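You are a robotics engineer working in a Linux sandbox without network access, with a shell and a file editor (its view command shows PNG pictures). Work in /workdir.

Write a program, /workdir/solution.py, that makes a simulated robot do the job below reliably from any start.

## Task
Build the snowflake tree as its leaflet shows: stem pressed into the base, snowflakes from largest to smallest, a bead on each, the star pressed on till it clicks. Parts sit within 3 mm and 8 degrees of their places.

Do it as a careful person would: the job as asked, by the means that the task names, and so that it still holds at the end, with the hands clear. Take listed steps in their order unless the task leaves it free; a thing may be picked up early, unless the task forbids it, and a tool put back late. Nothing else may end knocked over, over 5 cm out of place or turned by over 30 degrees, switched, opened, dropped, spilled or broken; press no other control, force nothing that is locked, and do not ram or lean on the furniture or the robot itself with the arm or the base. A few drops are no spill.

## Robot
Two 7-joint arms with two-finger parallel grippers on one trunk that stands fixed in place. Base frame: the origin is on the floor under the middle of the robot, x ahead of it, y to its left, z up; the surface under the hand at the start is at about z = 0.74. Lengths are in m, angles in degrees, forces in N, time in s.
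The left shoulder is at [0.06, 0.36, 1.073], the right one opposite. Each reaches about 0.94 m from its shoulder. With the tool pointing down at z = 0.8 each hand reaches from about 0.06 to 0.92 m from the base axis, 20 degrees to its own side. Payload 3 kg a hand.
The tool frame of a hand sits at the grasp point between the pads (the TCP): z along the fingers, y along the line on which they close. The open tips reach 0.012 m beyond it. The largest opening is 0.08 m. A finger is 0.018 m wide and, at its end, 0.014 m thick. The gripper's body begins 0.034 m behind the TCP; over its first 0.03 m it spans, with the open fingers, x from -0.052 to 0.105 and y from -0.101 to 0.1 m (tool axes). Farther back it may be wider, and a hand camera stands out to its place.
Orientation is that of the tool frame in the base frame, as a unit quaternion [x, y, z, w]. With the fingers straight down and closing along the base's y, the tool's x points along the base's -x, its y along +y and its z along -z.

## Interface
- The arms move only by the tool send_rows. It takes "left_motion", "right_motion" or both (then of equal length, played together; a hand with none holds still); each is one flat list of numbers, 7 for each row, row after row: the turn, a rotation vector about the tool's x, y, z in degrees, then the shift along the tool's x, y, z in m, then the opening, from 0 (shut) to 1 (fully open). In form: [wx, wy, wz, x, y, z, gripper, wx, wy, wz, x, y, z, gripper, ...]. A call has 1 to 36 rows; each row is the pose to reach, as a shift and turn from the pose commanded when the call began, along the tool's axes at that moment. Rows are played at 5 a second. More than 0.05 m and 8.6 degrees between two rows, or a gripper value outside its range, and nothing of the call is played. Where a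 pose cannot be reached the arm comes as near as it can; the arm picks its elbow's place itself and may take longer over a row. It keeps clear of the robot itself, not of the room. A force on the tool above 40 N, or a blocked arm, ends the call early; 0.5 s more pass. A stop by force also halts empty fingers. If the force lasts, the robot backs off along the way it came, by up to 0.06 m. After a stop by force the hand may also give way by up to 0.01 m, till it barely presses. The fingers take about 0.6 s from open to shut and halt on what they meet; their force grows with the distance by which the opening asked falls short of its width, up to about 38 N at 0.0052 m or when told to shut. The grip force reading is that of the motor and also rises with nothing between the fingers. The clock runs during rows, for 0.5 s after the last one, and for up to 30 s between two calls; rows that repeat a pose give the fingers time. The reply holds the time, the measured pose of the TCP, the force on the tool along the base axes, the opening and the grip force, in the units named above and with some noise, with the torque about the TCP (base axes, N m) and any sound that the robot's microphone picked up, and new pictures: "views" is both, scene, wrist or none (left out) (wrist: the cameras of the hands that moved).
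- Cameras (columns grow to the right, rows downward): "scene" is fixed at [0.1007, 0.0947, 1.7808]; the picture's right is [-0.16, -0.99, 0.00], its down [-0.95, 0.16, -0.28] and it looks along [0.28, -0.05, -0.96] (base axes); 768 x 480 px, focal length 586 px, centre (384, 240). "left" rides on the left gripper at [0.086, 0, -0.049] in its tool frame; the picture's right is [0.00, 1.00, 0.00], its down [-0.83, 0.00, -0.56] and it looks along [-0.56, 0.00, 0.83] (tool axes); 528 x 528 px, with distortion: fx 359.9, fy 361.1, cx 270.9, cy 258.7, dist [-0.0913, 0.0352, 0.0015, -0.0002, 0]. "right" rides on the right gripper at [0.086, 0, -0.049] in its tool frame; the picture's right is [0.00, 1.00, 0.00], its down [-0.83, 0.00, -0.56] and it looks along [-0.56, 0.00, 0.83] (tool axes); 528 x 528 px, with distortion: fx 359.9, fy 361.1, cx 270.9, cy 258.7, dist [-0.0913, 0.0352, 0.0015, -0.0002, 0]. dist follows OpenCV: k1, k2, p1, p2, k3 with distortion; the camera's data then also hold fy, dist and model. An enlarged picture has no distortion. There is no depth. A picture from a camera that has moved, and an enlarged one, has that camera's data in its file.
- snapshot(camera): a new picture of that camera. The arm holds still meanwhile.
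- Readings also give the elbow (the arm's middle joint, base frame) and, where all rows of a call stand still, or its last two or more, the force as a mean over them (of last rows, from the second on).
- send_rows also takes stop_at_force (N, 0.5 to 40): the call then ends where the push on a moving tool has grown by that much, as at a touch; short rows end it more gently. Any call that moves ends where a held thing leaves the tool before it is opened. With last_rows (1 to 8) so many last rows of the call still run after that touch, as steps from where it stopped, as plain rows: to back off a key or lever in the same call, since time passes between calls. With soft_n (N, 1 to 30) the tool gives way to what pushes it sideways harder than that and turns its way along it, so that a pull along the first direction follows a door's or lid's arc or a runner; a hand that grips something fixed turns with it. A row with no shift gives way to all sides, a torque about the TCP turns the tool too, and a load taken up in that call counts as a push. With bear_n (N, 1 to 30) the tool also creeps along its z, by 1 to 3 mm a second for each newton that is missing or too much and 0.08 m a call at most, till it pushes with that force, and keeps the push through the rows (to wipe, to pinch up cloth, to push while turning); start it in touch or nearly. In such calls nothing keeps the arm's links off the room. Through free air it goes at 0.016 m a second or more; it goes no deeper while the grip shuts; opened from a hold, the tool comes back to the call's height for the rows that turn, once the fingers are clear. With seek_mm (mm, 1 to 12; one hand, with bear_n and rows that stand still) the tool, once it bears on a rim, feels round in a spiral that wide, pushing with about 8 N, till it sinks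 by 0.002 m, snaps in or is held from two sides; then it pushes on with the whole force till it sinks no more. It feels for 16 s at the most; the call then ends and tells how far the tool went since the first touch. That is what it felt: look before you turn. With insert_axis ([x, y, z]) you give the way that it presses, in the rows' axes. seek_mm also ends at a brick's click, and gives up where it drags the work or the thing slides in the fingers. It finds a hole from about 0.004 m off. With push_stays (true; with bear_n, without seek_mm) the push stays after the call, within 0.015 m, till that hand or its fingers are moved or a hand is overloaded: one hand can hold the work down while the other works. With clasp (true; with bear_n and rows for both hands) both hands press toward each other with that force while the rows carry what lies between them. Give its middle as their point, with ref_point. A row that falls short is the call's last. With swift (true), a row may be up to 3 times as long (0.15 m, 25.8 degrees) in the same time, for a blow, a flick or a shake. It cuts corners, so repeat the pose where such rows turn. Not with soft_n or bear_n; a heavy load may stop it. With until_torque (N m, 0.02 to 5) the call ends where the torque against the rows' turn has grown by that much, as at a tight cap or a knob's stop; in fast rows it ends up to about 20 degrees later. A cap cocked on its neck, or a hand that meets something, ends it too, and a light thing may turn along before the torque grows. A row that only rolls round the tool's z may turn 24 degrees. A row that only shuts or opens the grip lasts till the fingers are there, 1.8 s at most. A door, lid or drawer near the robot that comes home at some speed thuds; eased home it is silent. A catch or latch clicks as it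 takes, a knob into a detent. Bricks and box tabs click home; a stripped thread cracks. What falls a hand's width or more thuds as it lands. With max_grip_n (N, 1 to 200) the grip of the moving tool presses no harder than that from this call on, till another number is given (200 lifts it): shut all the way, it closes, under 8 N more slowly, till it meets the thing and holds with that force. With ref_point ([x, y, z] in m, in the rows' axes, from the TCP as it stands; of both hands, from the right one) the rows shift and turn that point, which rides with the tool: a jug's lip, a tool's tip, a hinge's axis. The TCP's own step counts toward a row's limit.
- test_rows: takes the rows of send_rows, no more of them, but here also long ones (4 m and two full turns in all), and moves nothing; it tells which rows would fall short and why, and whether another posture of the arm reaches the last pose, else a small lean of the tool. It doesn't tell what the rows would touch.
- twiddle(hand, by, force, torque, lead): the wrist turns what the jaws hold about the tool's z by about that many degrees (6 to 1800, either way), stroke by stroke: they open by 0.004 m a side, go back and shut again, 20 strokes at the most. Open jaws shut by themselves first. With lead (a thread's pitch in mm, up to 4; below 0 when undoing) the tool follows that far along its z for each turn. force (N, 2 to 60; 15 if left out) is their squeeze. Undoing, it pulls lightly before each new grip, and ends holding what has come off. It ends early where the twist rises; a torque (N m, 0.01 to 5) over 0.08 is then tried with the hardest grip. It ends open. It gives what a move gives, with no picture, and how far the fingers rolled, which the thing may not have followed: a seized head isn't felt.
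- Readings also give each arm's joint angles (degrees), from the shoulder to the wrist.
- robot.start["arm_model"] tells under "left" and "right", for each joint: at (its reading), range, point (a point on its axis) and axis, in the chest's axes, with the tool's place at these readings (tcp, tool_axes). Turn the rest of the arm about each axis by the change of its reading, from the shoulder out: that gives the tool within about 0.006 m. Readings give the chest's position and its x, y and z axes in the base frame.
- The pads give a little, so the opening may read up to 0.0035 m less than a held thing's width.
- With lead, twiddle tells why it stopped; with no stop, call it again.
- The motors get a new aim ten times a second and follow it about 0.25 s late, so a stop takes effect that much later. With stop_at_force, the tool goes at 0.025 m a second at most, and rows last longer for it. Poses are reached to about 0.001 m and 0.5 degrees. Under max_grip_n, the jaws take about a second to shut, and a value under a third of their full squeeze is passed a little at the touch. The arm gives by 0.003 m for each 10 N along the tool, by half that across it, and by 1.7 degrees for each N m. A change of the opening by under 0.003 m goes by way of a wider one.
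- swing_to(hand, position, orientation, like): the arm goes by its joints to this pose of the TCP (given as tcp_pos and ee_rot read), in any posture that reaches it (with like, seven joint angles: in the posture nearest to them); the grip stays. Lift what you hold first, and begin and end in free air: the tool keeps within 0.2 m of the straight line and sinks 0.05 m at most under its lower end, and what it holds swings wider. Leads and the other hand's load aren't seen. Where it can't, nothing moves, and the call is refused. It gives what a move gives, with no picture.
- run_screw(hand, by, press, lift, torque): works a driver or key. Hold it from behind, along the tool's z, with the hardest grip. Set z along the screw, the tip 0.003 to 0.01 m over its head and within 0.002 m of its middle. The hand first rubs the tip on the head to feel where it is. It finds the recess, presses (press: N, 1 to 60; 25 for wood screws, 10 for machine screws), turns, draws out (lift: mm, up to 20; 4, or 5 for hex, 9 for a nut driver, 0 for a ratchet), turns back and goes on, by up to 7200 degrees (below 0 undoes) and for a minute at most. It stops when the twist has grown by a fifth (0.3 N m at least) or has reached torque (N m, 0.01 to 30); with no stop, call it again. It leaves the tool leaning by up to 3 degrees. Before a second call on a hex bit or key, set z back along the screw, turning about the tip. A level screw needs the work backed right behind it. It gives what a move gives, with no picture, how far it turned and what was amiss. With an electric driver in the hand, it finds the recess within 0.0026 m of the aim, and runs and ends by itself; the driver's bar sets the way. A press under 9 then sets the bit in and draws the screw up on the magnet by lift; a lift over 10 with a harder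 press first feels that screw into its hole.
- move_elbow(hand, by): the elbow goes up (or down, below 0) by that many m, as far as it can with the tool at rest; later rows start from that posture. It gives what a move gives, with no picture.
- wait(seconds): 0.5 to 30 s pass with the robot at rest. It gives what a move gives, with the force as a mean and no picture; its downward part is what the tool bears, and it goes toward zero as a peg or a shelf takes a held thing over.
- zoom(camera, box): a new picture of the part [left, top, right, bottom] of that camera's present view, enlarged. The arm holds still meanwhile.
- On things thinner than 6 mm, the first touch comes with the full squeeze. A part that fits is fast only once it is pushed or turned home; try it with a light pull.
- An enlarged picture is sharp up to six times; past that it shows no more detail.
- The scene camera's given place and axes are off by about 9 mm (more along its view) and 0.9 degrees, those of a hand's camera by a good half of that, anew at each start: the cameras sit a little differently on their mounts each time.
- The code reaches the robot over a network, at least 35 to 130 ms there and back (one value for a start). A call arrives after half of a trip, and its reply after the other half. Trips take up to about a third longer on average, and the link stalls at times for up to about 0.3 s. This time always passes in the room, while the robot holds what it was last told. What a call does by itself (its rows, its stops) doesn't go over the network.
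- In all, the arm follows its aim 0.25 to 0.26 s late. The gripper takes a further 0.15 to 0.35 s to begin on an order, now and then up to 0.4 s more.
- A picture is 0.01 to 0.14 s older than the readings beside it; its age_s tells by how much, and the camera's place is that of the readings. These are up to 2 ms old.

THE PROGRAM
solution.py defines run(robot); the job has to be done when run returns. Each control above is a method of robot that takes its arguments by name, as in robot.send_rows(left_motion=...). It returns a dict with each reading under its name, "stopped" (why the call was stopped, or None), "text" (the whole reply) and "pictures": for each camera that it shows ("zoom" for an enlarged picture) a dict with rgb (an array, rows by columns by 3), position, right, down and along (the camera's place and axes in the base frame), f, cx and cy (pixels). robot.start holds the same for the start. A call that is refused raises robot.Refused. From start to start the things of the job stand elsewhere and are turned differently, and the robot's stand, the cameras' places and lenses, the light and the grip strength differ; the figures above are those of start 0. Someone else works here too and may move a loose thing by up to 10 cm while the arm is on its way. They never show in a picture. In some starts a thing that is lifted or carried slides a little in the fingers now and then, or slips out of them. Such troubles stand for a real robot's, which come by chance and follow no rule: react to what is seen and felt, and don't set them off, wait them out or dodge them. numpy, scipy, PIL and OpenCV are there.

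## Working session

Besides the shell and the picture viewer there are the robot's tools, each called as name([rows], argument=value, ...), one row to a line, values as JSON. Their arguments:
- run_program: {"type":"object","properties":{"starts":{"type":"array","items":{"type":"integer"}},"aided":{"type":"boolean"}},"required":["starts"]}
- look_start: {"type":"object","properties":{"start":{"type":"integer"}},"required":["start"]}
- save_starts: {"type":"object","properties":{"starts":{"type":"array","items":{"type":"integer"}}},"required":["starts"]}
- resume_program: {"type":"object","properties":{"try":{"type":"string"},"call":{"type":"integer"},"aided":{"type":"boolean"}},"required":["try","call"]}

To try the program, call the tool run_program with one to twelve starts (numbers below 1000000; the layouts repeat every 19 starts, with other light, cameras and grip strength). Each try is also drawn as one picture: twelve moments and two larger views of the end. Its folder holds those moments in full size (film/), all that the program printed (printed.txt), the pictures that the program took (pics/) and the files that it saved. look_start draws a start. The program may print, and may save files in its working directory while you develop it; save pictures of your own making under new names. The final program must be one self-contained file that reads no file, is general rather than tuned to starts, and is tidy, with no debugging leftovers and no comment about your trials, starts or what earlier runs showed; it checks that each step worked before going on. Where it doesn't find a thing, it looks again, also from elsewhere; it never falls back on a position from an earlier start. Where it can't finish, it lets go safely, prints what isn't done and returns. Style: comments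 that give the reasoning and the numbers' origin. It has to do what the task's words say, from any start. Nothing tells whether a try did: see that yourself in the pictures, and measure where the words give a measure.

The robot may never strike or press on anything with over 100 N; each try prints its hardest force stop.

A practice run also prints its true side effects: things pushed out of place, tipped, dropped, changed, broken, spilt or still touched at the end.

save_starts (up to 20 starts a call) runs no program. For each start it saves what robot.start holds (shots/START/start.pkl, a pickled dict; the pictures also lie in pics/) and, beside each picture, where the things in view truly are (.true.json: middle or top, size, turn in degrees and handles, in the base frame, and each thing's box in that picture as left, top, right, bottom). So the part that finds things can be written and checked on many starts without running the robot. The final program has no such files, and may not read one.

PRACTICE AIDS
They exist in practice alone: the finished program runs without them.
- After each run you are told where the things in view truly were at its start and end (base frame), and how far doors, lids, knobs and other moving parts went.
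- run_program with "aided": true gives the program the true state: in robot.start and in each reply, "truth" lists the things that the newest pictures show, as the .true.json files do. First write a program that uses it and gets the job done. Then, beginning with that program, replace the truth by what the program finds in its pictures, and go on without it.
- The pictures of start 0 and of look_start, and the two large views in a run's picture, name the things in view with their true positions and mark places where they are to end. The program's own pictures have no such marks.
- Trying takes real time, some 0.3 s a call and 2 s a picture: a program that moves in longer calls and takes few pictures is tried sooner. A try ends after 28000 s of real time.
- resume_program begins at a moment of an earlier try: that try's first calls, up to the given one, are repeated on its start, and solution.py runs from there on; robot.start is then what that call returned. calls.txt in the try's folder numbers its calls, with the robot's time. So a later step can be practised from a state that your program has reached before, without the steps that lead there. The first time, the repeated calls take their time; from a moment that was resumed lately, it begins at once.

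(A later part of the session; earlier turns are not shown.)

```bash
cd /workdir; cat dev/head.py dev/p5_arm.py dev/p6_plan.py
```

```text
"""Build the snowflake tree as its leaflet shows.

The hand cameras are calibrated on the mat's grid and every part is located by fitting its shape to the
pictures. Grips and paths are chosen against a height map of the table. Each part is looked at again just
before it is gripped, in the hand above the tree, and once it is seated; what fails a check is found
again and done over.

Lengths are in m, angles in degrees and forces in N unless a comment says otherwise.
"""
import collections
import contextlib
import functools
import itertools
import re

import cv2
import numpy as np
from scipy import ndimage
from scipy.spatial.transform import Rotation

# The workplace, as measured in calibrated pictures.
TABLE_GUESS = 0.74  # from the robot's description; the calibration finds the true height
MAT_SIZE = np.array([0.33, 0.72])
MAT_THICKNESS = 0.012
MAT_COLOUR = np.array([0.215, 0.165])  # ln(R/G) and ln(G/B) under white light
GRID_PITCH = 0.0254
LEAFLET_WIDTH, LEAFLET_HEIGHT = 0.42, 0.265  # an A3 sheet that leans back by 30 degrees; nothing here is taller
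CLUTTER_HEIGHT = 0.09  # other things beside the mat, of which the label printer is the tallest


# ------------------------------------------------------------------ the arms
# The hand's measures are in mm in the tool frame, from the robot's description and from side views.

PAD_MIDDLE = 0.003  # beyond the TCP
FULL_OPENING = 0.08
TOUCH = 3  # N; the force readings scatter by 1 N
UPPER_ARM, FOREARM, WRIST_OFFSET, WRIST_HEIGHT = 0.327, 0.393, 0.088, 0.207  # from start["arm_model"]
HAND_BOXES = [
    box((-21, 21), (-103, 103), (-75, -34)),  # palm
    box((-32, 32), (-105, 105), (-108, -75)),  # back of the hand
    box((-53, -21), (-18, 18), (-86, -44)),  # box on the side away from the camera
    apply(pose(turn_about("y", -34), [0.086, 0, -0.049]), box((-12, 12), (-13, 13), (-26, -2))),  # camera
    apply(pose(turn_about("y", -21), [0.026, 0, -0.089]), box((0, 62), (-5, 5), (-10, 0))),  # its rod
]


class Mishap(Exception):
    """A step did not work; it can be done over after a new look."""


class GiveUp(Exception):
    """The job cannot go on."""


class Load:
    """A part in the fingers, with its placing in the tool frame, its width, and where the hand took it."""

    def __init__(self, part, placing, gap, taken_at):
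        self.name, self.shape, self.placing, self.gap, self.taken_at = part.name, part.shape, placing, gap, taken_at

    @property
    def held_point(self):
        """The point of the part's axis that is nearest to the middle of the pads, in the tool frame."""
        return apply(self.placing, apply(np.linalg.inv(self.placing), UP * PAD_MIDDLE) * UP)


def finger_pieces(gap):
    """Pad, slanting link and root of both fingers, as convex pieces with eight corners."""
    link = np.array([(x, y, z) for x in (-10, 10) for pair in (((16, -24), (7, -5)), ((26, -24), (14, -5)))
                     for y, z in pair]) / 1000
    one = [box((-9, 9), (0, 14), (-5.5, 12)), link, box((-10.5, 10.5), (11, 26), (-34, -22))]
    return [(piece + [0, gap / 2, 0]) * [1, side, 1] for piece in one for side in (1, -1)]


def skin(corners, spacing):
    """Points on the faces of a piece with eight corners."""
    cube = corners.reshape(2, 2, 2, 3)
    counts = [int(np.linalg.norm(np.diff(cube, axis=axis), axis=-1).max() / spacing) + 2 for axis in range(3)]
    shares = np.array(list(itertools.product(*(np.linspace(0, 1, count) for count in counts))))
    shares = shares[np.any((shares == 0) | (shares == 1), axis=1)]
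    return np.einsum("ni,nj,nk,ijkc->nc", *(np.column_stack([1 - share, share]) for share in shares.T), cube)


def tube(low, high, radius):
    """Points on a tube along z, close enough together that the stem cannot pass between them."""
    return np.vstack([ring(radius, height, int(radius * 750)) for height in np.arange(low, high, 0.008)])


@functools.lru_cache(maxsize=None)
def finger_skin(gap_mm):
    return np.vstack([skin(piece, 0.003) for piece in finger_pieces(gap_mm / 1000)])


def wrist_frame(hand, forearm, hinge):
    """The wrist's frame for these directions: y along its hinge, toward the arm's left, and z up the forearm."""
    tool = hand[:3, 2]
    place = hand[:3, 3] - WRIST_HEIGHT * tool - WRIST_OFFSET * unit(cross(tool, hinge))
    return pose(np.column_stack([cross(forearm, hinge), hinge, -forearm]), place)


def heading_of(hand):
    """Where the hand's camera would point if the hand were stood upright."""
    return bearing(turn_between(hand[:3, 2], -UP) @ hand[:3, 0])


class Arm:
    """One arm: its readings, its camera, a rough model of its posture, and its moves."""

    def __init__(self, robot, side, readings):
        self.robot, self.side, self.readings = robot, side, readings
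        self.sign = 1 if side == "left" else -1
        self.lens = Lens()
        self.opening = self.gap
        self.load = None
        self.clicked = self.leant = False
        self.mount = np.linalg.inv(self.hand) @ View(robot.start["pictures"][side], self.lens).given
        model = self.model = robot.start["arm_model"][side]
        self.chest = pose(np.array(readings["chest axes"]).T, readings["chest position"])
        self.shoulder = apply(self.chest, model["point"][1])
        # The hand's turn against the wrist's offset with the last joint in the middle of its range.
        offset = np.subtract(model["point"][6], model["point"][5]) @ np.array(model["tool_axes"]).T
        sense = np.sign(np.dot(model["axis"][6], model["tool_axes"][2]))
        self.middle_roll = -bearing(offset) + sense * (np.mean(model["range"][6]) - model["at"][6])
        # The wrist has a handle that points along that offset in the same middle position.
        handle = apply(pose(turn_about("z", -self.middle_roll)), box((30, 92), (-24, 24), (-150, -108)))
        self.body = np.vstack([skin(piece, 0.006) for piece in HAND_BOXES + [handle]]
                              + [tube(-0.25, -0.108, 0.046)])
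        # The forearm ends in a drum round the hinge that stands out 13 cm toward the other arm. With the fingers
        # at the table, that hangs lower than the stem's tip.
        drum = np.vstack([tube(-0.06, 0.14, radius) for radius in (0.058, 0.03)]) @ turn_about("x", -90).T
        bridge = skin(box((-45, 45), (30, 132), (0, 200)), 0.007)
        self.forearm = np.vstack([drum, bridge, tube(0.0, 0.26, 0.058)]) * [1, -self.sign, 1]

    @property
    def hand(self):
        return pose(Rotation.from_quat(self.readings[self.side + "_ee_rot"]).as_matrix(),
                    self.readings[self.side + "_tcp_pos"])

    @property
    def gap(self):
        return self.readings[self.side + "_finger_gap"]

    def eye_at(self, hand):
        return apply(hand, self.mount[:3, 3])

    def posture(self, hand):
        """The arm with its elbow up: the wrist's frame, the stretch, the roll from mid range and the wrist's bend."""
        tool = hand[:3, 2]
        above = hand[:3, 3] - WRIST_HEIGHT * tool
        offset = unit((above - self.shoulder) * [1, 1, 0])
        level = cross(UP, offset)
        for _ in range(3):
            wrist = above - WRIST_OFFSET * offset
            stretch = np.linalg.norm(wrist - self.shoulder)
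            cosine = (stretch ** 2 + FOREARM ** 2 - UPPER_ARM ** 2) / (2 * stretch * FOREARM)
            # The forearm's axis dips 12 degrees under the line from elbow to wrist.
            slope = np.arcsin((wrist - self.shoulder)[2] / stretch) - np.arccos(np.clip(cosine, -1, 1)) - np.radians(12)
            forearm = unit((wrist - self.shoulder) * [1, 1, 0]) * np.cos(slope) + UP * np.sin(slope)
            # The wrist's hinge lies across forearm and tool; where these are nearly in line it stays level.
            hinge = cross(forearm, tool)
            hinge = unit(hinge * np.sign(unit(hinge) @ level + 0.3) + 0.1 * level)
            offset = unit(cross(tool, hinge))
        roll = wrapped(-bearing(offset @ hand[:3, :3]) - self.middle_roll)
        bend = np.degrees(np.arctan2(forearm @ offset, forearm @ tool))
        return wrist_frame(hand, forearm, hinge), stretch, roll, bend

    def strain(self, hand):
        """0 for an easy pose, some units near a limit of the arm, infinite beyond it.

        The arm is straight at 0.72, rolls 164 degrees each way and bends back by 33 at the wrist.
        """
        _, stretch, roll, bend = self.posture(hand)
        if not (0.2 < stretch < 0.713 and abs(roll) < 152 and bend > -22):
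            return np.inf
        return 4 * (ramp(stretch, 0.66, 0.713) + ramp(abs(roll), 110, 152) + ramp(bend, 20, -22))

    def rise_needed(self, hand, heights, gap, load=(), swings=(-6, 6)):
        """How far the hand has to go up (or may go down) for it, the forearm and these tool points to clear the map.

        swings: how far round the tool's axis the wrist may be from where it is with the elbow right up.
        """
        wrist = np.linalg.inv(hand) @ self.posture(hand)[0]
        forearms = [apply(hand @ pose(turn_about("z", swing)) @ wrist, self.forearm) for swing in swings]
        points = np.vstack([apply(hand, np.vstack([self.body, finger_skin(round(gap * 1000)), *load])), *forearms])
        return float(np.max(heights[cell_of(points)] - points[:, 2]))

    def forearm_points(self, hand):
        """Points on the forearm, turned as the joints now read, once the hand is lowered to that pose."""
        turn, axes = self.chest[:3, :3], np.array(self.model["axis"])
        changes = np.subtract(self.readings[self.side + "_joint angles"], self.model["at"])
        for axis, change in zip(axes[:5], changes):
            turn = turn @ turn_by(axis * np.radians(change))
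        return apply(wrist_frame(hand, -self.sign * turn @ axes[4], turn @ axes[5]), self.forearm)

    def forearm_clears(self, hand, heights):
        points = self.forearm_points(hand)
        return np.all(widened(heights, 0.004)[cell_of(points)] < points[:, 2])

    def glide(self, start, end, step, angle=6):
        """Poses after `start` up to `end`, so far apart at most, turning the way that the last joint allows."""
        headings = np.array([heading_of(start), heading_of(end)])
        sweep = bearing(end[:3, 3] - self.shoulder) - bearing(start[:3, 3] - self.shoulder)
        expected = sweep - (self.posture(end)[2] - self.posture(start)[2])
        swing = expected + wrapped(headings[1] - headings[0] - expected)
        first, last = (turn_about("z", -heading) @ hand[:3, :3] for heading, hand in zip(headings, (start, end)))
        tilt = Rotation.from_matrix(last @ first.T).as_rotvec()
        shift = end[:3, 3] - start[:3, 3]
        count = int(max(np.linalg.norm(shift) / step, (abs(swing) + np.degrees(np.linalg.norm(tilt))) / angle)) + 1
        return [pose(turn_about("z", headings[0] + swing * share) @ turn_by(tilt * share) @ first,
                     start[:3, 3] + shift * share) for share in np.arange(1, count + 1) / count]

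    def rows(self, poses):
        """Rows from the measured pose. The robot adds them to its commanded pose, which works off the arm's sag."""
        steps = np.linalg.inv(self.hand) @ np.array(poses)
        turns = Rotation.from_matrix(steps[:, :3, :3]).as_rotvec(degrees=True)
        for before, turn in zip(turns, turns[1:]):
            if np.linalg.norm(turn - before) > 180:  # past half a turn the vector has to grow on, not flip round
                turn -= 360 * unit(turn)
        rows = np.column_stack([turns, steps[:, :3, 3], np.full(len(steps), min(self.opening / FULL_OPENING, 1.0))])
        return {self.side + "_motion": rows.ravel().tolist()}

    def reaches(self, *poses):
        """The robot's own verdict on going through these poses."""
        path = [self.hand]
        for end in poses:
            path += self.glide(path[-1], end, 1.0, 60)
        return "fall short" not in self.robot.test_rows(**self.rows(path[1:]))["text"]

    def send(self, poses, **options):
        """Play the poses. Returns why the arm stopped short, or None; raises Mishap if the load is lost."""
        for first in range(0, len(poses), 20):  # 20 rows stay under half a turn from where their call began
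            shift, turn = difference(self.hand, poses[first])
            if shift > 0.049 or turn > 8.5:
                return "it fell behind"
            reply = self.robot.send_rows(**self.rows(poses[first:first + 20]), **options)
            self.readings.update(reply)
            self.clicked |= bool(re.search(r"heard:.*(snap|click)", reply["text"]))
            self.leant = "leant on" in reply["text"]
            if self.load and (reply["stopped"] or self.gap < self.load.gap - 0.002):
                self.readings.update(self.robot.wait(seconds=1))  # empty fingers take a second to shut
                self.load.gap = self.gap
                if self.gap < 0.002:
                    self.load = None
                    raise Mishap("it slipped out of the fingers")
            if reply["stopped"]:
                return reply["stopped"]
        return None

    def line(self, end, step=0.02, **options):
        """A straight move in rows of this length. The last row is repeated for the arm to come to rest."""
        return self.send(self.glide(self.hand, end, step) + [end], **options)

    def feel_to(self, end, step):
        """A straight move that ends at a touch; one that is not felt again at a second go was only noise."""
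        return self.line(end, step, stop_at_force=TOUCH) and self.line(end, step, stop_at_force=TOUCH)

    def settle(self, end, near=0.001):
        """Go there and work off what the joints' friction leaves, which is up to 2 mm."""
        for _ in range(3):
            if np.any(np.array(difference(self.hand, end)) > (near, 0.7)):
                self.line(end)

    def raise_elbow(self, unless_within):
        """The elbow creeps sideways from move to move, and the posture model holds only while it is up."""
        sideways = unit(cross(UP, self.posture(self.hand)[0][:3, 3] - self.shoulder))
        if abs(sideways @ (self.readings[self.side + "_elbow"] - self.shoulder)) > unless_within:
            self.readings.update(self.robot.move_elbow(hand=self.side, by=0.3))

    @property
    def wound_up(self):
        """Under an upright upper arm the first and third joints wind up against each other."""
        return abs(self.readings[self.side + "_joint angles"][0]) > 70

    def unwind(self):
        """Swing back to the posture of the start. That takes much free air round the hand."""
        with contextlib.suppress(self.robot.Refused):
            self.readings.update(self.robot.swing_to(
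                hand=self.side, position=self.readings[self.side + "_tcp_pos"],
                orientation=self.readings[self.side + "_ee_rot"], like=self.robot.start[self.side + "_joint angles"]))

    def travel(self, end, heights, then_down=0.0):
        """Go to a pose as low as 25 mm of room under and around arm and load allow, and straight down at the end.

        then_down: how much lower the hand is to go afterwards.
        """
        self.raise_elbow(0.05)
        path = [self.hand] + self.glide(self.hand, end, 0.015, 3.5)
        room = widened(heights, 0.025)
        load = [apply(self.load.placing, self.load.shape.corners)] if self.load else []
        # On the way, the creeping elbow swings the wrist round by up to 45 degrees.
        levels = [hand[2, 3] + max(0.0, self.rise_needed(hand, room, self.gap, load, (-45, 0, 45)) + 0.025)
                  for hand in path]
        # One hill without dips, begun a step early and ended a step late.
        levels = np.minimum(np.maximum.accumulate(levels), np.maximum.accumulate(levels[::-1])[::-1])
        levels = ndimage.maximum_filter1d(levels, 3)
        over = [shifted(hand, UP * (level - hand[2, 3])) for hand, level in zip(path, levels)]
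        across = [hand for before, after in zip(over, over[1:]) for hand in self.glide(before, after, 0.02)]
        # The arm cuts corners unless their pose is repeated.
        stopped = self.send(self.glide(path[0], over[0], 0.03) + [over[0]] + across[1::2] + [over[-1]] * 2)
        lowest = shifted(end, -UP * then_down)
        if not stopped and not self.forearm_clears(lowest, heights):
            self.raise_elbow(0.0)
            stopped = None if self.forearm_clears(lowest, heights) else "its forearm has no room"
        if not stopped and over[-1][2, 3] > end[2, 3]:
            stopped = self.line(end, 0.025)
        if stopped or difference(self.hand, end)[0] > 0.012:
            raise Mishap(f"the {self.side} hand did not get to where it was sent ({stopped})")

    def set_fingers(self, opening, force=None):
        self.opening, self.load = opening, None
        self.send([self.hand] * 2, **({"max_grip_n": force} if force else {}))

    def look(self, points=None):
        """A picture of the whole view, or enlarged as far as still shows these points."""
        picture = self.robot.start["pictures"][self.side]
        size = len(picture["rgb"])
        half = size / 2
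        if points is not None:
            local = apply(np.linalg.inv(self.hand @ self.mount @ self.lens.seat), points)
            pixels = local[:, :2] / np.maximum(local[:, 2:], 0.005) * picture["f"] + [picture["cx"], picture["cy"]]
            low, high = np.clip([pixels.min(axis=0), pixels.max(axis=0)], 0, size)
            half = max((high - low).max() / 2 + 20, size / 8)
        if half < 0.4 * size:
            middle = np.clip((low + high) / 2, half, size - half)
            reply = self.robot.zoom(camera=self.side, box=np.round([*(middle - half), *(middle + half)]).tolist())
        else:
            reply = self.robot.snapshot(camera=self.side)
        self.readings.update(reply)
        view = View(reply["pictures"]["zoom" if half < 0.4 * size else self.side], self.lens)
        self.hide_in(view)
        return view

    def hide_in(self, view, pieces=()):
        """Mark the fingers, and these pieces of the hand, as hiding what lies behind them in the view."""
        margin = round(self.lens.doubt * view.pixels_per_metre(self.hand[:3, 3])) + 2
        hide(finger_pieces(self.gap) + list(pieces), self.hand, [view], margin)


# ------------------------------------------------------------------ choosing grips

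SLACK = 0.010  # the fingers open this much wider than the part
TIP_ROOM = 0.003  # kept between the hand and what is under it: the errors of the map and of the arm
QUIET_FALL = 0.075  # a part may slide this far down the stem without a thud

Plan = collections.namedtuple("Plan", "cost part arm hand width end fall")


def flake_grips(shape, place):
    """The pads meet the outer corners of two neighbouring diamonds and stay outside the branches.

    These end at 0.42 of the radius. With the hub on the camera's side, it is clear of the palm and in plain
    view. The other way round serves for a flake that is low on the stem, or lies in a tight spot.
    """
    ways = (180, 0, 0), (180, 15, 3), (180, 30, 10), (0, 0, 15), (0, -15, 18), (0, -30, 20)  # heading, lean and cost
    for notch, (way, lean, cost) in itertools.product(range(30, 360, 60), ways):
        pads = place @ pose(hand_turn(notch + way, lean), towards(notch) * (0.5 * shape.radius + 0.009) + UP * 0.003)
        yield pads, pads[:3, 3], 1.08 * shape.radius, cost


def star_grips(place):
    """By its faces, or less firmly by two of its points, from any direction round the line between the pads."""
    # The turn about its face's normal, the heading, the height over its middle, the width and a cost.
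    holds = (0, 0, 0.0, 0.012, 0), (0, 90, 0.008, 0.0495, 5), (144, 90, 0.008, 0.0495, 10), (216, 90, 0.008, 0.0495, 10)
    for (turn, heading, along, width, cost), way, lean in itertools.product(holds, (0, 180), range(-180, 180, 10)):
        middle = place @ pose(turn_about("y", turn)) @ pose(hand_turn(heading + way, lean), UP * along)
        for aside in (0, -3, 3):
            yield (middle @ pose(place=[aside / 1000, 0, 0]), middle[:3, 3], width,
                   cost + angle_between(middle[:3, 2], -UP) / 12 + aside ** 2 / 6)


def round_grips(shape, place):
    """Grips on a bead or the stem, with the line between the pads level."""
    axis = place[:3, 2]
    # Where along its axis it is held, and a cost.
    if shape is BEAD:
        holds = [(0.0, 0)]
    elif axis[2] > 0.97:  # the tip stays 16 mm short of the palm, but a full tree leaves only its last 13 mm free
        holds = [(0.149, 0), (0.163, 15)]
    else:  # a lying stem is clear of the mat nearer its collar
        holds = [(0.09, 0), (0.065, 1), (0.115, 2), (0.04, 3), (0.14, 4)]
    width = 0.021 if shape is BEAD else 0.007
    headings = [bearing(axis), bearing(axis) + 180, *(range(0, 360, 15) if shape is BEAD or axis[2] > 0.97 else ())]
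    # Off the pads' middle, the fingers fit beside the mat's edge or the leaflet's foot.
    leans, asides = (0, 8, -8, 12, -12, 17, -17, 30, -30, 40), (0, -3, 3, -5, 5)
    for (along, cost), heading, lean, aside in itertools.product(holds, headings, leans, asides):
        held = apply(place, UP * along)
        # The pads should close across the axis. A bead is round up to 45 degrees off that; beyond, it turns
        # till its flat ends meet the pads, which is good only for setting it aside.
        askew = abs(towards(heading + 90) @ axis)
        cost += 12 * askew + 20 * ramp(askew, 0.55, 0.7) + abs(lean) / 12 + aside ** 2 / 6
        yield pose(hand_turn(heading, lean), held + towards(heading) * aside / 1000), held, width, cost


def grips(shape, place):
    """Ways to hold the part, handiest first: the pose of the pads' middle, the point held, its width, and a cost."""
    ways = star_grips(place) if shape is STAR else (flake_grips if shape.kind == "flake" else round_grips)(shape, place)
    return sorted(ways, key=lambda way: way[3])


class Room:
    """A height map with the margin that a hand needs at rest (2 mm), and with those that it would like to have."""

    def __init__(self, heights):
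        self.tight = widened(heights, 0.002)
        self.easy = [widened(heights, margin) for margin in (0.004, 0.012)]


class Target:
    """Where a part is to go, the map of what it meets there, and how far from there it may be let go.

    tips: by how much it may be tipped when it is let go, to keep the hand nearer to upright.
    """

    def __init__(self, seat, heights, most_fall, tips=(0,)):
        self.seat, self.room, self.most_fall, self.tips = seat, Room(heights), most_fall, tips

    def best_hand(self, arm, shape, placing, width, coming_from, cost_per_degree=0.017):
        """The cheapest hand pose that seats a part so held: (cost, pose, how far above it the hand has to stop)."""
        options = []
        for flip, spin in itertools.product((0, 180) if shape.flips else (0,), range(0, 360, shape.step or 15)):
            exact = self.seat[:3, :3] @ turn_about("z", spin) @ turn_about("x", flip) @ placing[:3, :3].T
            lean = angle_between(exact[:, 2], -UP)
            for tip in {min(tip, lean) for tip in self.tips}:
                if lean - tip < 96:
                    turn = turn_by(unit(cross(exact[:, 2], -UP)) * np.radians(tip)) @ exact
                    hand = pose(turn, self.seat[:3, 3] - turn @ placing[:3, 3])
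                    strain = max(arm.strain(hand), arm.strain(shifted(hand, UP * (self.most_fall + 0.035))))
                    options.append((strain + (lean - tip) / 12 + (tip / 15) ** 2
                                    + cost_per_degree * difference(hand, coming_from)[1], hand))
        load = [apply(placing, shape.corners)] if any(self.tips) else []  # tipped, it reaches below its seat
        best = np.inf, None, None
        for cost, hand in sorted(options, key=lambda option: option[0]):
            if cost >= best[0]:
                break
            fall = max(0.0, arm.rise_needed(hand, self.room.tight, width + SLACK, load) + TIP_ROOM)
            # A falling flake may turn by some degrees.
            cost += (100 if shape.step else 20) * fall + 12 * ramp(fall, QUIET_FALL, QUIET_FALL + 0.015)
            if fall <= self.most_fall and cost < best[0]:
                best = cost, hand, fall
        return best


def plans(arms, part, heights, target, failed=()):
    """Ways to pick the part up and bring it to the target, cheapest first.

    The cost adds up the arm's strain, the hand's lean, its nearness to other things, how much of the part these
    hide from the camera, the part's fall, and how many of the failed plans had much the same grip.
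    """
    room = Room(heights)
    found, least = [], {}
    for (pads, held, width, cost), arm in itertools.product(grips(part.shape, part.place), arms):
        bound = found[0].cost if len(found) >= 4 else np.inf
        if cost > bound:
            break
        hand = pads @ pose(place=-UP * PAD_MIDDLE)
        cost += arm.strain(hand) + 15 * max(0.0, -arm.sign * hand[1, 3])  # each hand is best on its own side
        cost += 5 * sum(np.all(np.less(difference(old.hand, hand), (0.015, 25))) for old in failed if old.arm is arm)
        if hand[2, 2] > -0.7 or cost >= bound:
            continue
        rise = max(0.0, arm.rise_needed(hand, room.tight, width + SLACK) + TIP_ROOM)
        hand = shifted(hand, UP * rise)
        across, _, along = (held - hand[:3, 3]) @ hand[:3, :3]
        if abs(across) > 0.006 or along > 0.0115:  # the part would be at the pads' very edge
            continue
        cost += 200 * rise + 8 * ramp(along, 0.0085, 0.0115)
        cost += sum(4 * ramp(arm.rise_needed(hand, easy, width + SLACK), 0, 0.01) for easy in room.easy)
        cost += 6 * np.mean(~in_sight(apply(part.place, part.shape.corners[::7]), arm.eye_at(hand), room.tight))
        placing = np.linalg.inv(hand) @ part.place
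        key = arm, *np.round(placing[:3, 2:].ravel(), 3)  # grips that differ by a turn about the part's axis end alike
        if cost + least.get(key, 0.0) < bound:
            more, end, fall = target.best_hand(arm, part.shape, placing, width, hand)
            least[key] = min(least.get(key, np.inf), more)
            if end is not None:
                found.append(Plan(cost + more, part, arm, hand, width, end, fall))
                found.sort(key=lambda plan: plan.cost)
    return found
```

```bash
cd /workdir; cat dev/p7_scout.py dev/debug.py dev/exp.py dev/build.sh
```

```text
# ------------------------------------------------------------------ looking

# Each hand's views for calibration and survey: aim from the mat's middle (y toward the hand's side), distance,
# heading and lean. Steep and slanting views from opposite sides tell the mat's height from the camera's
# seat; no heading is along the grid, whose thin lines drop out along rows of pixels.
SURVEY = [((0.0, 0.14), 0.40, 200, 25), ((0.0, 0.16), 0.44, 240, -5), ((0.03, 0.16), 0.44, 155, -5),
          ((0.0, 0.08), 0.44, 110, -5), ((0.0, 0.20), 0.38, 65, 34), ((0.02, 0.10), 0.37, 20, 34)]


def framing(shape, place):
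    """Points that an enlarged picture has to hold to show the part with a margin."""
    return apply(place, shape.corners * 1.15)


class Scout:
    """Both arms and what they know of the table. One arm works at a time, and the other is parked."""

    def __init__(self, robot):
        readings = dict(robot.start)
        self.arms = [Arm(robot, side, readings) for side in ("left", "right")]
        self.world = World()
        self.parked = set()
        self.unfound = []  # names and shapes of the parts whose place is not known

    def other(self, arm):
        return self.arms[arm is self.arms[0]]

    def nearer(self, spot):
        """The nearer arm, unless only the other has an empty hand."""
        return min(self.arms, key=lambda arm: (arm.load is not None, apart(arm.shoulder, spot)))

    def viewpoint(self, arm, aim, distance, heading, lean):
        """The hand pose that has `aim` in the middle of the picture, moved toward easy reach if need be."""
        hand = pose(hand_turn(heading, lean))
        camera = hand @ arm.mount
        hand = shifted(hand, aim - distance * camera[:3, 2] - camera[:3, 3])
        easy = unit((arm.shoulder + [0.45, 0, 0] - hand[:3, 3]) * [1, 1, 0])
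        return min((shifted(hand, easy * moved) for moved in np.arange(0, 0.25, 0.02)),
                   key=lambda moved: max(arm.strain(moved), 5))

    def view_from(self, arm, aim, distance, heading, lean):
        """A list of the one view taken from there, or an empty one if the hand cannot get there."""
        hand = self.viewpoint(arm, aim, distance, heading, lean)
        if self.world.mat is not None:
            room = widened(self.world.heights(), 0.02)
            hand = shifted(hand, UP * max(0.0, arm.rise_needed(hand, room, arm.gap) + 0.03))
        if arm.strain(hand) > 5 or not self.reaches(arm, hand):
            return []
        self.go(arm, hand)
        return [arm.look()]

    def park(self, arm):
        """Out of the other hand's way, with the camera looking at the tree's top from the side."""
        if arm not in self.parked:
            aim = np.array([0.6, 0, 0.95]) if self.world.tree is None else self.world.tree[:3, 3] + UP * 0.15
            sight = aim - (arm.shoulder + [0.33, 0.15 * arm.sign, 0.02])
            lean = angle_between(unit(sight), -UP) - 34  # the camera looks 34 degrees off the fingers
            arm.travel(self.viewpoint(arm, aim, np.linalg.norm(sight), bearing(-sight), -lean), self.world.heights())
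            if arm.wound_up and not arm.load:
                arm.unwind()
            self.parked.add(arm)

    def call_up(self, arm):
        """Park the other arm, and this one too if it has to be unwound."""
        self.park(self.other(arm))
        if arm.wound_up and not arm.load:
            self.park(arm)

    def reaches(self, arm, *poses):
        self.call_up(arm)
        return arm.reaches(*poses)

    def go(self, arm, hand, above=0.0):
        """Go to that height above a pose, with the forearm so placed that the hand can go on down to it."""
        self.call_up(arm)
        self.parked.discard(arm)
        arm.travel(shifted(hand, UP * above), self.world.heights(), above)

    def survey(self):
        """Find the mat, calibrate both cameras on it, map the ground and find the parts."""
        world, views = self.world, []
        height = TABLE_GUESS + MAT_THICKNESS
        for ahead, aside in ((0.58, 0.15), (0.45, 0.3), (0.72, 0.2), (0.6, 0.0)):
            for arm in self.arms:
                for view in self.view_from(arm, np.array([ahead, aside * arm.sign, height]), 0.52, 180, 15):
                    view.learn_cast()
                    views.append(view)
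            mat = find_mat(views, height) if views else None
            if mat is not None:
                break
        else:
            raise GiveUp("the mat was not found")
        results = []
        for arm in reversed(self.arms):
            own = []
            for turn in (0, 12):  # a second round, turned a little, if the grid does not fit
                for (ahead, aside), distance, heading, lean in SURVEY:
                    own += self.view_from(arm, apply(mat, [ahead, aside * arm.sign, 0]), distance,
                                          (heading + turn) * arm.sign, lean)
                *result, share = calibrate(own[::-1] if turn else own, arm.lens)
                if share > 0.7:
                    break
            else:
                raise GiveUp(f"the {arm.side} camera could not be calibrated")
            arm.lens.doubt = 0.0008
            results.append(result)
            views += own
        height, turn = np.mean(results, axis=0)
        mat = pose(turn_about("z", wrapped(turn, 90)), [*mat[:2, 3], height])
        for reach in (0.02, 0.005):  # it was first seen through uncalibrated cameras
            mat = world.mat = fit(alone(MAT), mat, views, [0.01, 0.01, 0.1, 20, 20, 0.01], reach=reach)[0]
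        world.ground = map_ground(views, world.mat)
        self.unfound = ([("base", BASE), ("stem", STEM), ("star", STAR)] + [("bead", BEAD)] * 7
                        + [(f"flake {level + 1}", flake) for level, flake in enumerate(FLAKES)])
        self.find_in(views, world.on_mat(CELL_PLACES, 0.15))
        self.sweep()
        if self.unfound:
            raise GiveUp("these were not found: " + ", ".join(name for name, _ in self.unfound))
        for part in world.loose:
            world.note_fixture(part)

    def find_in(self, views, area, support=0.0):
        """Look for the unfound parts in these views, within an area of the map."""
        world = self.world
        for name, shape in dict.fromkeys(self.unfound if views else ()):
            free = area & (world.ground < world.mat[2, 3] + 0.03)
            for part in world.loose:
                if part.shape.colour == shape.colour:
                    free &= ~within(part.place[:3, 3], 0.015)
            if world.tree is not None:
                free &= ~within(world.tree[:3, 3], 0.012)
            wanted = self.unfound.count((name, shape))
            for place in find_all(shape, views, world, free, wanted, support) if free.any() else ():
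                self.unfound.remove((name, shape))
                if shape is BASE:
                    world.tree = pose(world.mat[:3, :3], [*place[:2, 3], world.mat[2, 3] - BASE.bottom])
                    world.built = alone(BASE)
                else:
                    world.loose.append(Part(name, shape, place))

    def look_round(self, spot, distance):
        """Views of a spot from up to four sides."""
        arm = self.nearer(spot)
        aim = np.array([spot[0], spot[1], self.world.mat[2, 3]])
        return [view for heading, lean in ((230, 10), (160, 10), (90, 15), (30, 34))
                for view in self.view_from(arm, aim, distance, heading * arm.sign, lean)]

    def search(self, views, area):
        """Look for the unfound parts on the ground, and then on top of other things."""
        self.find_in(views, area)
        world = self.world
        tops = np.where(world.ground < world.mat[2, 3] + 0.03, world.heights() - world.mat[2, 3], 0)
        for support in np.arange(0.015, STEM.top, 0.015):
            that_high = widened((abs(tops - support) < 0.01).astype(np.uint8), 0.02) > 0
            self.find_in(views, area & that_high, support)

    def sweep(self):
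        """Look for the unfound parts over the whole mat and the table round it."""
        for ahead, aside in ((0, 0.2), (0, -0.2), (0.15, 0), (-0.12, 0), (0, 0.45), (0, -0.45)):
            if self.unfound:
                spot = apply(self.world.mat, [ahead, aside, 0])
                self.search(self.look_round(spot, 0.40), within(spot, 0.32))

    def find_tree_again(self):
        """The base lies loose, so someone may have moved it, with all that is on it."""
        world = self.world
        top, seat = self.tree_top()[-1]
        area = within(world.tree[:3, 3], 0.13)
        known = world.fixtures.copy()
        world.fixtures[within(world.tree[:3, 3], 0.16)] = world.tree[2, 3] + STEM.top  # it may be anywhere in there
        try:
            views = self.look_round(world.tree[:3, 3], 0.38)
        finally:
            world.fixtures = known
        support = 0.0 if top is BASE else seat[2, 3] - BASE.bottom - 0.008
        fits = [fit(self.tree_top(), pose(world.tree[:3, :3], [*seed[:2, 3], world.tree[2, 3]]), views,
                    [0.01, 0.01, 3, 5, 5, 0.3]) for seed in sightings(top, views, world, area, 4, support)]
        place, quality = max(fits, key=lambda entry: entry[1], default=(None, 0.0))
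        if quality < FAINT_FIT:
            raise Mishap("the tree is not found again")
        world.tree, world.sway = pose(world.tree[:3, :3], [*place[:2, 3], world.tree[2, 3]]), np.zeros(3)

    def look_at(self, arm, part):
        """A list of one enlarged view of a loose part, or an empty one if other things hide two thirds of it."""
        in_view = in_sight(apply(part.place, part.shape.corners), arm.eye_at(arm.hand), self.world.blinds(part))
        return [arm.look(framing(part.shape, part.place))] if in_view.mean() > 0.33 else []

    def inspect(self, arm, part):
        """Refine the part's place from where the hand is; returns how far it was off (m, degrees)."""
        world, shape, before = self.world, part.shape, part.place
        place, views, heights = before, self.look_at(arm, part), world.blinds(part)
        if views and shape is BEAD:  # the way its axis points is plain only from near by
            place, _ = fit(alone(shape), place, views, [8, 8, 8, 5, 5, 1.5], tilts(20, 45, 70, 90),
                           reach=0.008, heights=heights)
            place = world.grounded(shape, world.rested(shape, shape.upright(place)), views[0].eye)
        if views:  # one view tells little about height and tilt, so these stay nearly as they are
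            place, quality = fit(alone(shape), place, views, [1, 1, 8, 5, 5, 0.3], reach=0.008, heights=heights)
            if quality < GOOD_FIT:
                raise Mishap("it is not where it was seen")
            part.place = world.rested(shape, shape.like(before, place))
        return difference(before, part.place)

    def is_still_there(self, arm, part):
        """A last look with the fingers round the part, where it is shaded and may be half hidden."""
        views = self.look_at(arm, part)
        heights = self.world.blinds(part)
        place, quality = fit(alone(part.shape), part.place, views, [1, 1, 3, 2, 2, 0.3], heights=heights)
        return not views or (quality > FAINT_FIT and difference(place, part.place)[0] < 0.0035)

    def watch(self, arm, points):
        """The parked camera's view of what this arm is doing."""
        view = self.other(arm).look(points)
        arm.hide_in(view, HAND_BOXES)
        return view

    def inspect_load(self, arm, views):
        """Refine how the part lies in the fingers; returns how far it was off (m, degrees)."""
        load, shape = arm.load, arm.load.shape
        guess = arm.hand @ load.placing
        # It turns most easily about the line between the pads. The trial turns move its far end by 8 mm.
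        pivot = pose(arm.hand[:3, :3], guess[:3, 3] if shape is BEAD else apply(arm.hand, UP * PAD_MIDDLE))
        lever = np.linalg.norm(apply(guess, shape.corners) - pivot[:3, 3], axis=1).max()
        step = min(11.0, np.degrees(0.008 / lever))
        turns = [np.multiply(axis, way * step) for axis in ((0, 1, 0), (0, 2, 0), (1, 0, 0), (0, 0, 1), (0, 3, 0))
                 for way in (1, -1)]
        along_pads, reach = (1.5, 0.006) if shape is BEAD else (2.5, 0.008)
        place, quality = fit(STEM_OVER_BASE if shape is STEM else alone(shape), guess, views,
                             [4, 8, 4, along_pads, 1, 1.5], turns, pivot, reach)
        if quality < GOOD_FIT:
            raise Mishap("it cannot be made out in the fingers")
        load.placing = np.linalg.inv(arm.hand) @ shape.like(guess, place)
        hide(shape.pieces, place, views)
        return difference(guess, arm.hand @ load.placing)

    def tree_top(self):
        """What shows of the tree from above: the star or the stem's free end, and the last flake or the base."""
        built = self.world.built
        widest = [entry for entry in built if entry[0].kind in ("base", "flake")][-1]
        if len(built) == 1 or built[-1][0] is STAR:
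            return [widest] if len(built) == 1 else [built[-1], widest]
        return alone(bare_stem(max([0.024] + [seat[2, 3] + shape.top for shape, seat in built[2:]]))) + [widest]

    def inspect_tree(self, views):
        """Refine where the empty base stands, or later how the stem sways. False if the tree is not there."""
        world = self.world
        empty = len(world.built) == 1
        place, quality = fit(self.tree_top(), world.swayed_tree, views,
                             [0.01, 0.01, 0.01, 3, 3, 0.3] if empty else [0.5, 0.5, 0.1, 0.5, 0.5, 0.8])
        if quality < (GOOD_FIT if empty else FAINT_FIT):
            return False
        if empty:
            world.tree[:2, 3] = place[:2, 3]
        else:
            world.sway = (apply(place, UP * STEM.top) - world.tree[:3, 3]) * [1, 1, 0]
        return True

    def inspect_finished(self):
        """Measure how the finished tree leans and how star and flakes are turned; each hides some of the next."""
        world = self.world
        arm, ahead = self.nearer(world.tree[:3, 3]), bearing(world.tree[:3, 0])
        # From above the lean shows best, and from 45 degrees the lower flakes.
        views = [view for height, distance, heading, lean in ((0.19, 0.22, 180, 15), (0.09, 0.28, 205, -11))
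                 for view in self.view_from(arm, apply(world.tree, UP * height), distance,
                                            ahead + heading * arm.sign, lean)]
        views.append(self.watch(arm, np.vstack([framing(shape, world.tree @ seat) for shape, seat in world.built[2:]])))
        for index, (shape, seat) in reversed(list(enumerate(world.built))[2:]):
            place = world.swayed_tree @ seat
            if shape.step:
                place, quality = fit(alone(shape), place, views, [1, 1, 8, *[3 if shape is STAR else 1.5] * 2, 1.5],
                                     spins(10, 20, 30))
                if quality < (GOOD_FIT if shape is STAR else FAINT_FIT):
                    raise Mishap(f"a {shape.kind} is not seen on the finished tree")
                world.built[index] = shape, pose(turn_about("z", bearing(place[:3, 0]) - ahead), seat[:3, 3])
            if shape is STAR:
                world.sway = (place - world.tree)[:3, 3] * [1, 1, 0] * STEM.top / seat[2, 3]
            hide(shape.pieces, place, views, 1)




# ======================= DEBUG HARNESS (not in the final file)
import time as _time, traceback as _tb, pickle as _pk
np.set_printoptions(precision=4, suppress=True, linewidth=170)
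_log = open('log.txt', 'w'); _S = {'n': 0, 'calls': 0, 'truth': [], 't': 0, 'pics': 0, 'quiet': False}
def _say(*a): print('[%d %.0fs]' % (_S['calls'], _S['t']), *a, file=_log, flush=True)
_vinit = View.__init__
def _keep(self, picture, lens):
    _vinit(self, picture, lens); rgb = np.ascontiguousarray(picture['rgb'])
    if 'dist' in picture: rgb = cv2.undistort(rgb, np.array([[self.focal[0],0,self.centre[0]],[0,self.focal[1],self.centre[1]],[0,0,1]]), np.asarray(picture['dist'],float))
    self.rgb = rgb; self.call = _S['calls']
View.__init__ = _keep
def _draw(view, items, text):
    im = view.rgb[..., ::-1].copy(); im[view.hidden > 0] = im[view.hidden > 0]*.7+np.array([70,0,0])
    for shape, place in items:
        for P, _, _ in contours(shape, place, view):
            for p in view.project(apply(place, P)) if len(P) else []:
                if abs(p).max() < 3000: cv2.circle(im, (int(p[0]*16), int(p[1]*16)), 14, (255,255,0), -1, cv2.LINE_AA, 4)
    cv2.putText(im, text, (3, 520), 0, .6, (0,255,255), 2); return im
def _truth(shape, place):
    c = place[:3,3] + place[:3,2]*{'stem': .0775, 'star': -.005}.get(shape.kind, 0)
    T = [t for t in _S['truth'] if shape.kind in t['name'] and (shape.kind != 'flake' or abs(max(t['size'])-2*shape.radius) < .004)]
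    if not T: return ''
    t = min(T, key=lambda t: np.linalg.norm(t['centre']-c))
    return 'ERR %s yaw %.1f truetilt %s' % (((c-t['centre'])*1e3).round(1), wrapped(bearing(place[:3,0])-t['yaw'], shape.step or 1e-9), t['tilt'])
_fit = fit
def fit(group, guess, views, doubt, turns=(), pivot=None, reach=0.005, heights=None):
    place, q = _fit(group, guess, views, doubt, turns, pivot, reach, heights)
    if not _S['quiet']:
        import sys; f = sys._getframe(1); who = f.f_code.co_name
        _S['n'] += 1
        _say('  fit%03d' % _S['n'], who, group[0][0].kind, 'q %.2f' % q, 'd', ((place[:3,3]-guess[:3,3])*1e3).round(1), '%.1f deg' % difference(place, guess)[1], 'tilt %.1f' % angle_between(place[:3,2], UP), _truth(group[0][0], place))
        if views and (_S['truth'] or q < .6):
            _pk.dump(dict(who=who, kind=group[0][0].kind, radius=group[0][0].radius, guess=guess, place=place, doubt=doubt, pivot=pivot, reach=reach, truth=_S['truth'],
                views=[dict(jpg=cv2.imencode('.png', v.rgb)[1], frame=v.frame, focal=v.focal, centre=v.centre, cast=v.lens.cast, hidden=np.packbits(v.hidden)) for v in views]), open('d%03d.pkl' % _S['n'], 'wb'))
        for i, v in enumerate(views[:2]):
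            cv2.imwrite('f%03d%s.jpg' % (_S['n'], 'b'*i), _draw(v, [(s, place@seat) for s, seat in group], '%s c%d q%.2f' % (who, v.call, q)), [1, 85])
    return place, q
_find_all = find_all
def find_all(shape, views, world, area, wanted, support=0.0):
    _S['quiet'] = True; r = _find_all(shape, views, world, area, wanted, support); _S['quiet'] = False
    for p in r: _say('  found', shape.kind, p[:3,3], 'tilt %.0f' % angle_between(p[:3,2], UP), _truth(shape, p))
    if len(r) < wanted: _say('  MISSING', shape.kind, wanted-len(r), support)
    return r
_calibrate = calibrate
def calibrate(views, lens):
    r = _calibrate(views, lens); _say('calib', len(views), np.array(r), views[0].lens.seat[:3,3]*1e3, views[0].lens.cast); return r
def _wrap(name, show=lambda a, r: ''):
    f = getattr(Builder, name)
    def g(self, *a, **k):
        if name not in ('choose', 'bring', 'check_seat'): _say(name, [n for n,_,_ in self.steps_left[:1]])
        t = _time.process_time()
        try: r = f(self, *a, **k)
        except Mishap as e: _say('MISHAP in', name, e); raise
        s = show(a, r)
        if s: _say(' ', name, s, 'cpu %.1f' % (_time.process_time()-t))
        return r
    setattr(Builder, name, g)
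def _hs(h): return '%s head %.0f tilt %.0f' % (h[:3,3].round(3), heading_of(h), angle_between(h[:3,2], -UP))
_wrap('choose', lambda a, r: 'NONE' if r is None else '%s %s %s cost %.1f fall %.3f' % (r.part.name, r.arm.side, _hs(r.hand), r.cost, r.fall))
_wrap('bring', lambda a, r: '%s fall %.3f' % (_hs(r[0]), r[1]))
for _n in ('pick', 'thread', 'press_home', 'set_aside', 'look_round', 'put_down', 'straighten', 'turn_flake', 'find_tree_again', 'move_tree', 'sweep'): _wrap(_n)
_wrap('check_seat', lambda a, r: str(r))
_it = Builder.inspect_tree
def _itree(self, views):
    r = _it(self, views); _say('  tree', r, self.world.tree[:2,3], 'sway', (self.world.sway[:2]*1e3).round(1)); return r
Builder.inspect_tree = _itree
_travel = Arm.travel
def _tr(self, end, heights, then_down=0.0):
    try: _travel(self, end, heights, then_down)
    finally: _say('  travel', self.side, _hs(end), 'J', np.round(self.readings[self.side+'_joint angles']).astype(int), 'model roll %.0f bend %.0f' % self.posture(self.hand)[2:])
Arm.travel = _tr
_survey = Builder.survey
def _sv(self):
    _survey(self); H = self.world.heights()
    cv2.imwrite('heights.png', cv2.applyColorMap((np.sqrt(np.clip((H-.735)/.3,0,1))*255).astype(np.uint8), cv2.COLORMAP_TURBO)[::-1,::-1][:550])
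Builder.survey = _sv
class _Spy:
    def __init__(s, robot): s.robot, s.start, s.Refused = robot, robot.start, robot.Refused; _S['truth'] = robot.start.get('truth', [])
    def __getattr__(s, name):
        def call(**k):
            r = getattr(s.robot, name)(**k); _S['calls'] += 1; _S['t'] = r.get('time', _S['t'])
            if r.get('pictures') and 'truth' in r: _S['truth'] = r['truth'] + [t for t in _S['truth'] if 'bead' in t['name'] and all(apart(t['centre'], u['centre']) > .002 for u in r['truth']) or t['name'] not in [u['name'] for u in r['truth']]]
            extra = [l for l in r['text'].split('\n') if l.strip() and not l.startswith(('left_', 'right_', 'chest', 'time', 'truth', 'every row', 'left joints allow', 'right joints allow'))]
            if name in ('move_elbow', 'swing_to'): _say('   ', name)
            if name == 'send_rows' and (r['stopped'] or extra) or name == 'test_rows' and extra:
                side = 'left' if 'left_motion' in k else 'right'
                _say('   ', name, side, {a: b for a, b in k.items() if 'motion' not in a}, r.get(side+'_tcp_pos'), r.get(side+'_wrist_force'), r.get(side+'_finger_gap'), r['stopped'], ' | '.join(extra)[:170])
            return r
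        return call
_run = run
def run(robot):
    try: _run(_Spy(robot))
    except Exception: _say(_tb.format_exc()); print(_tb.format_exc()[-400:])
    _say('end cpu %.0f' % _time.process_time())
_if = Builder.inspect_finished
def _ifin(self):
    _if(self); _say('  FINISHED turns', np.round([askew(*e) for e in self.world.built if e[0].step], 1), 'sway', (self.world.sway[:2]*1e3).round(1))
Builder.inspect_finished = _ifin

# ======================= FAULT EXPERIMENTS (not in the final file)
CHANCE = {'stem': .4, 'star': .5, 'flake': .25, 'bead': .2}
_F = {'rng': None, 'cut': None, 'open_from': None, 'done': set()}
_rows = Arm.rows
def _r(self, poses):
    r = _rows(self, poses)
    if _F['open_from'] is not None:
        m = r[self.side + '_motion']
        for i in range(_F['open_from'], len(poses)): m[7*i+6] = min((self.gap + .014)/.08, 1)
    return r
Arm.rows = _r
_send = Arm.send
def _s(self, poses, **k):
    if _F['cut'] is None or not self.load: return _send(self, poses, **k)
    n = int(_F['cut']*len(poses)); _F['cut'] = None
    poses = (poses + [poses[-1]]*5)[:n+4]; head, tail = poses[:-8], poses[-8:]
    if head: _send(self, head)
    load, self.load = self.load, None
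    _F['open_from'] = max(len(tail)-5, 0); _send(self, tail); _F['open_from'] = None
    _say('FAULT drop at', self.hand[:3,3])
    self.opening = self.gap; _send(self, [self.hand]*3); self.opening = 0; self.load = load
    return _send(self, [self.hand]*8)
Arm.send = _s
_bring = Builder.bring
def _br(self, arm, target_of, entry, at_tree=True):
    if _F['rng'] is None: _F['rng'] = np.random.default_rng(int(arm.robot.start['pictures']['left']['rgb'].sum()))
    name = self.steps_left[0][0]
    if at_tree and name not in _F['done']:
        _F['done'].add(name)
        if _F['rng'].random() < CHANCE[arm.load.shape.kind]: _F['cut'] = _F['rng'].random()
    return _bring(self, arm, target_of, entry, at_tree)
Builder.bring = _br
_true_up = Builder.true_up
def _tu(self):
    global askew
    if 'knock' not in _F['done']:
        _F['done'].add('knock'); self.inspect_finished(); real = askew
        for k in _F['rng'].choice(7, 2, replace=False):
            angle = _F['rng'].choice([-1, 1])*_F['rng'].uniform(8, 28); askew = lambda shape, seat: angle
            _say('FAULT turn flake', k+1, -angle)
            try: self.turn_flake(*self.world.built[2+2*k])
            finally: askew = real
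            self.inspect_finished()
    return _true_up(self)
Builder.true_up = _tu
#!/bin/bash
cd /workdir
cat dev/head.py dev/p[1-9]_*.py > solution.py
[ "$1" = final ] || cat dev/debug.py >> solution.py
[ "$1" = exp ] && cat dev/exp.py >> solution.py
python -c "import ast;ast.parse(open('/workdir/solution.py').read())" && wc -l solution.py
```

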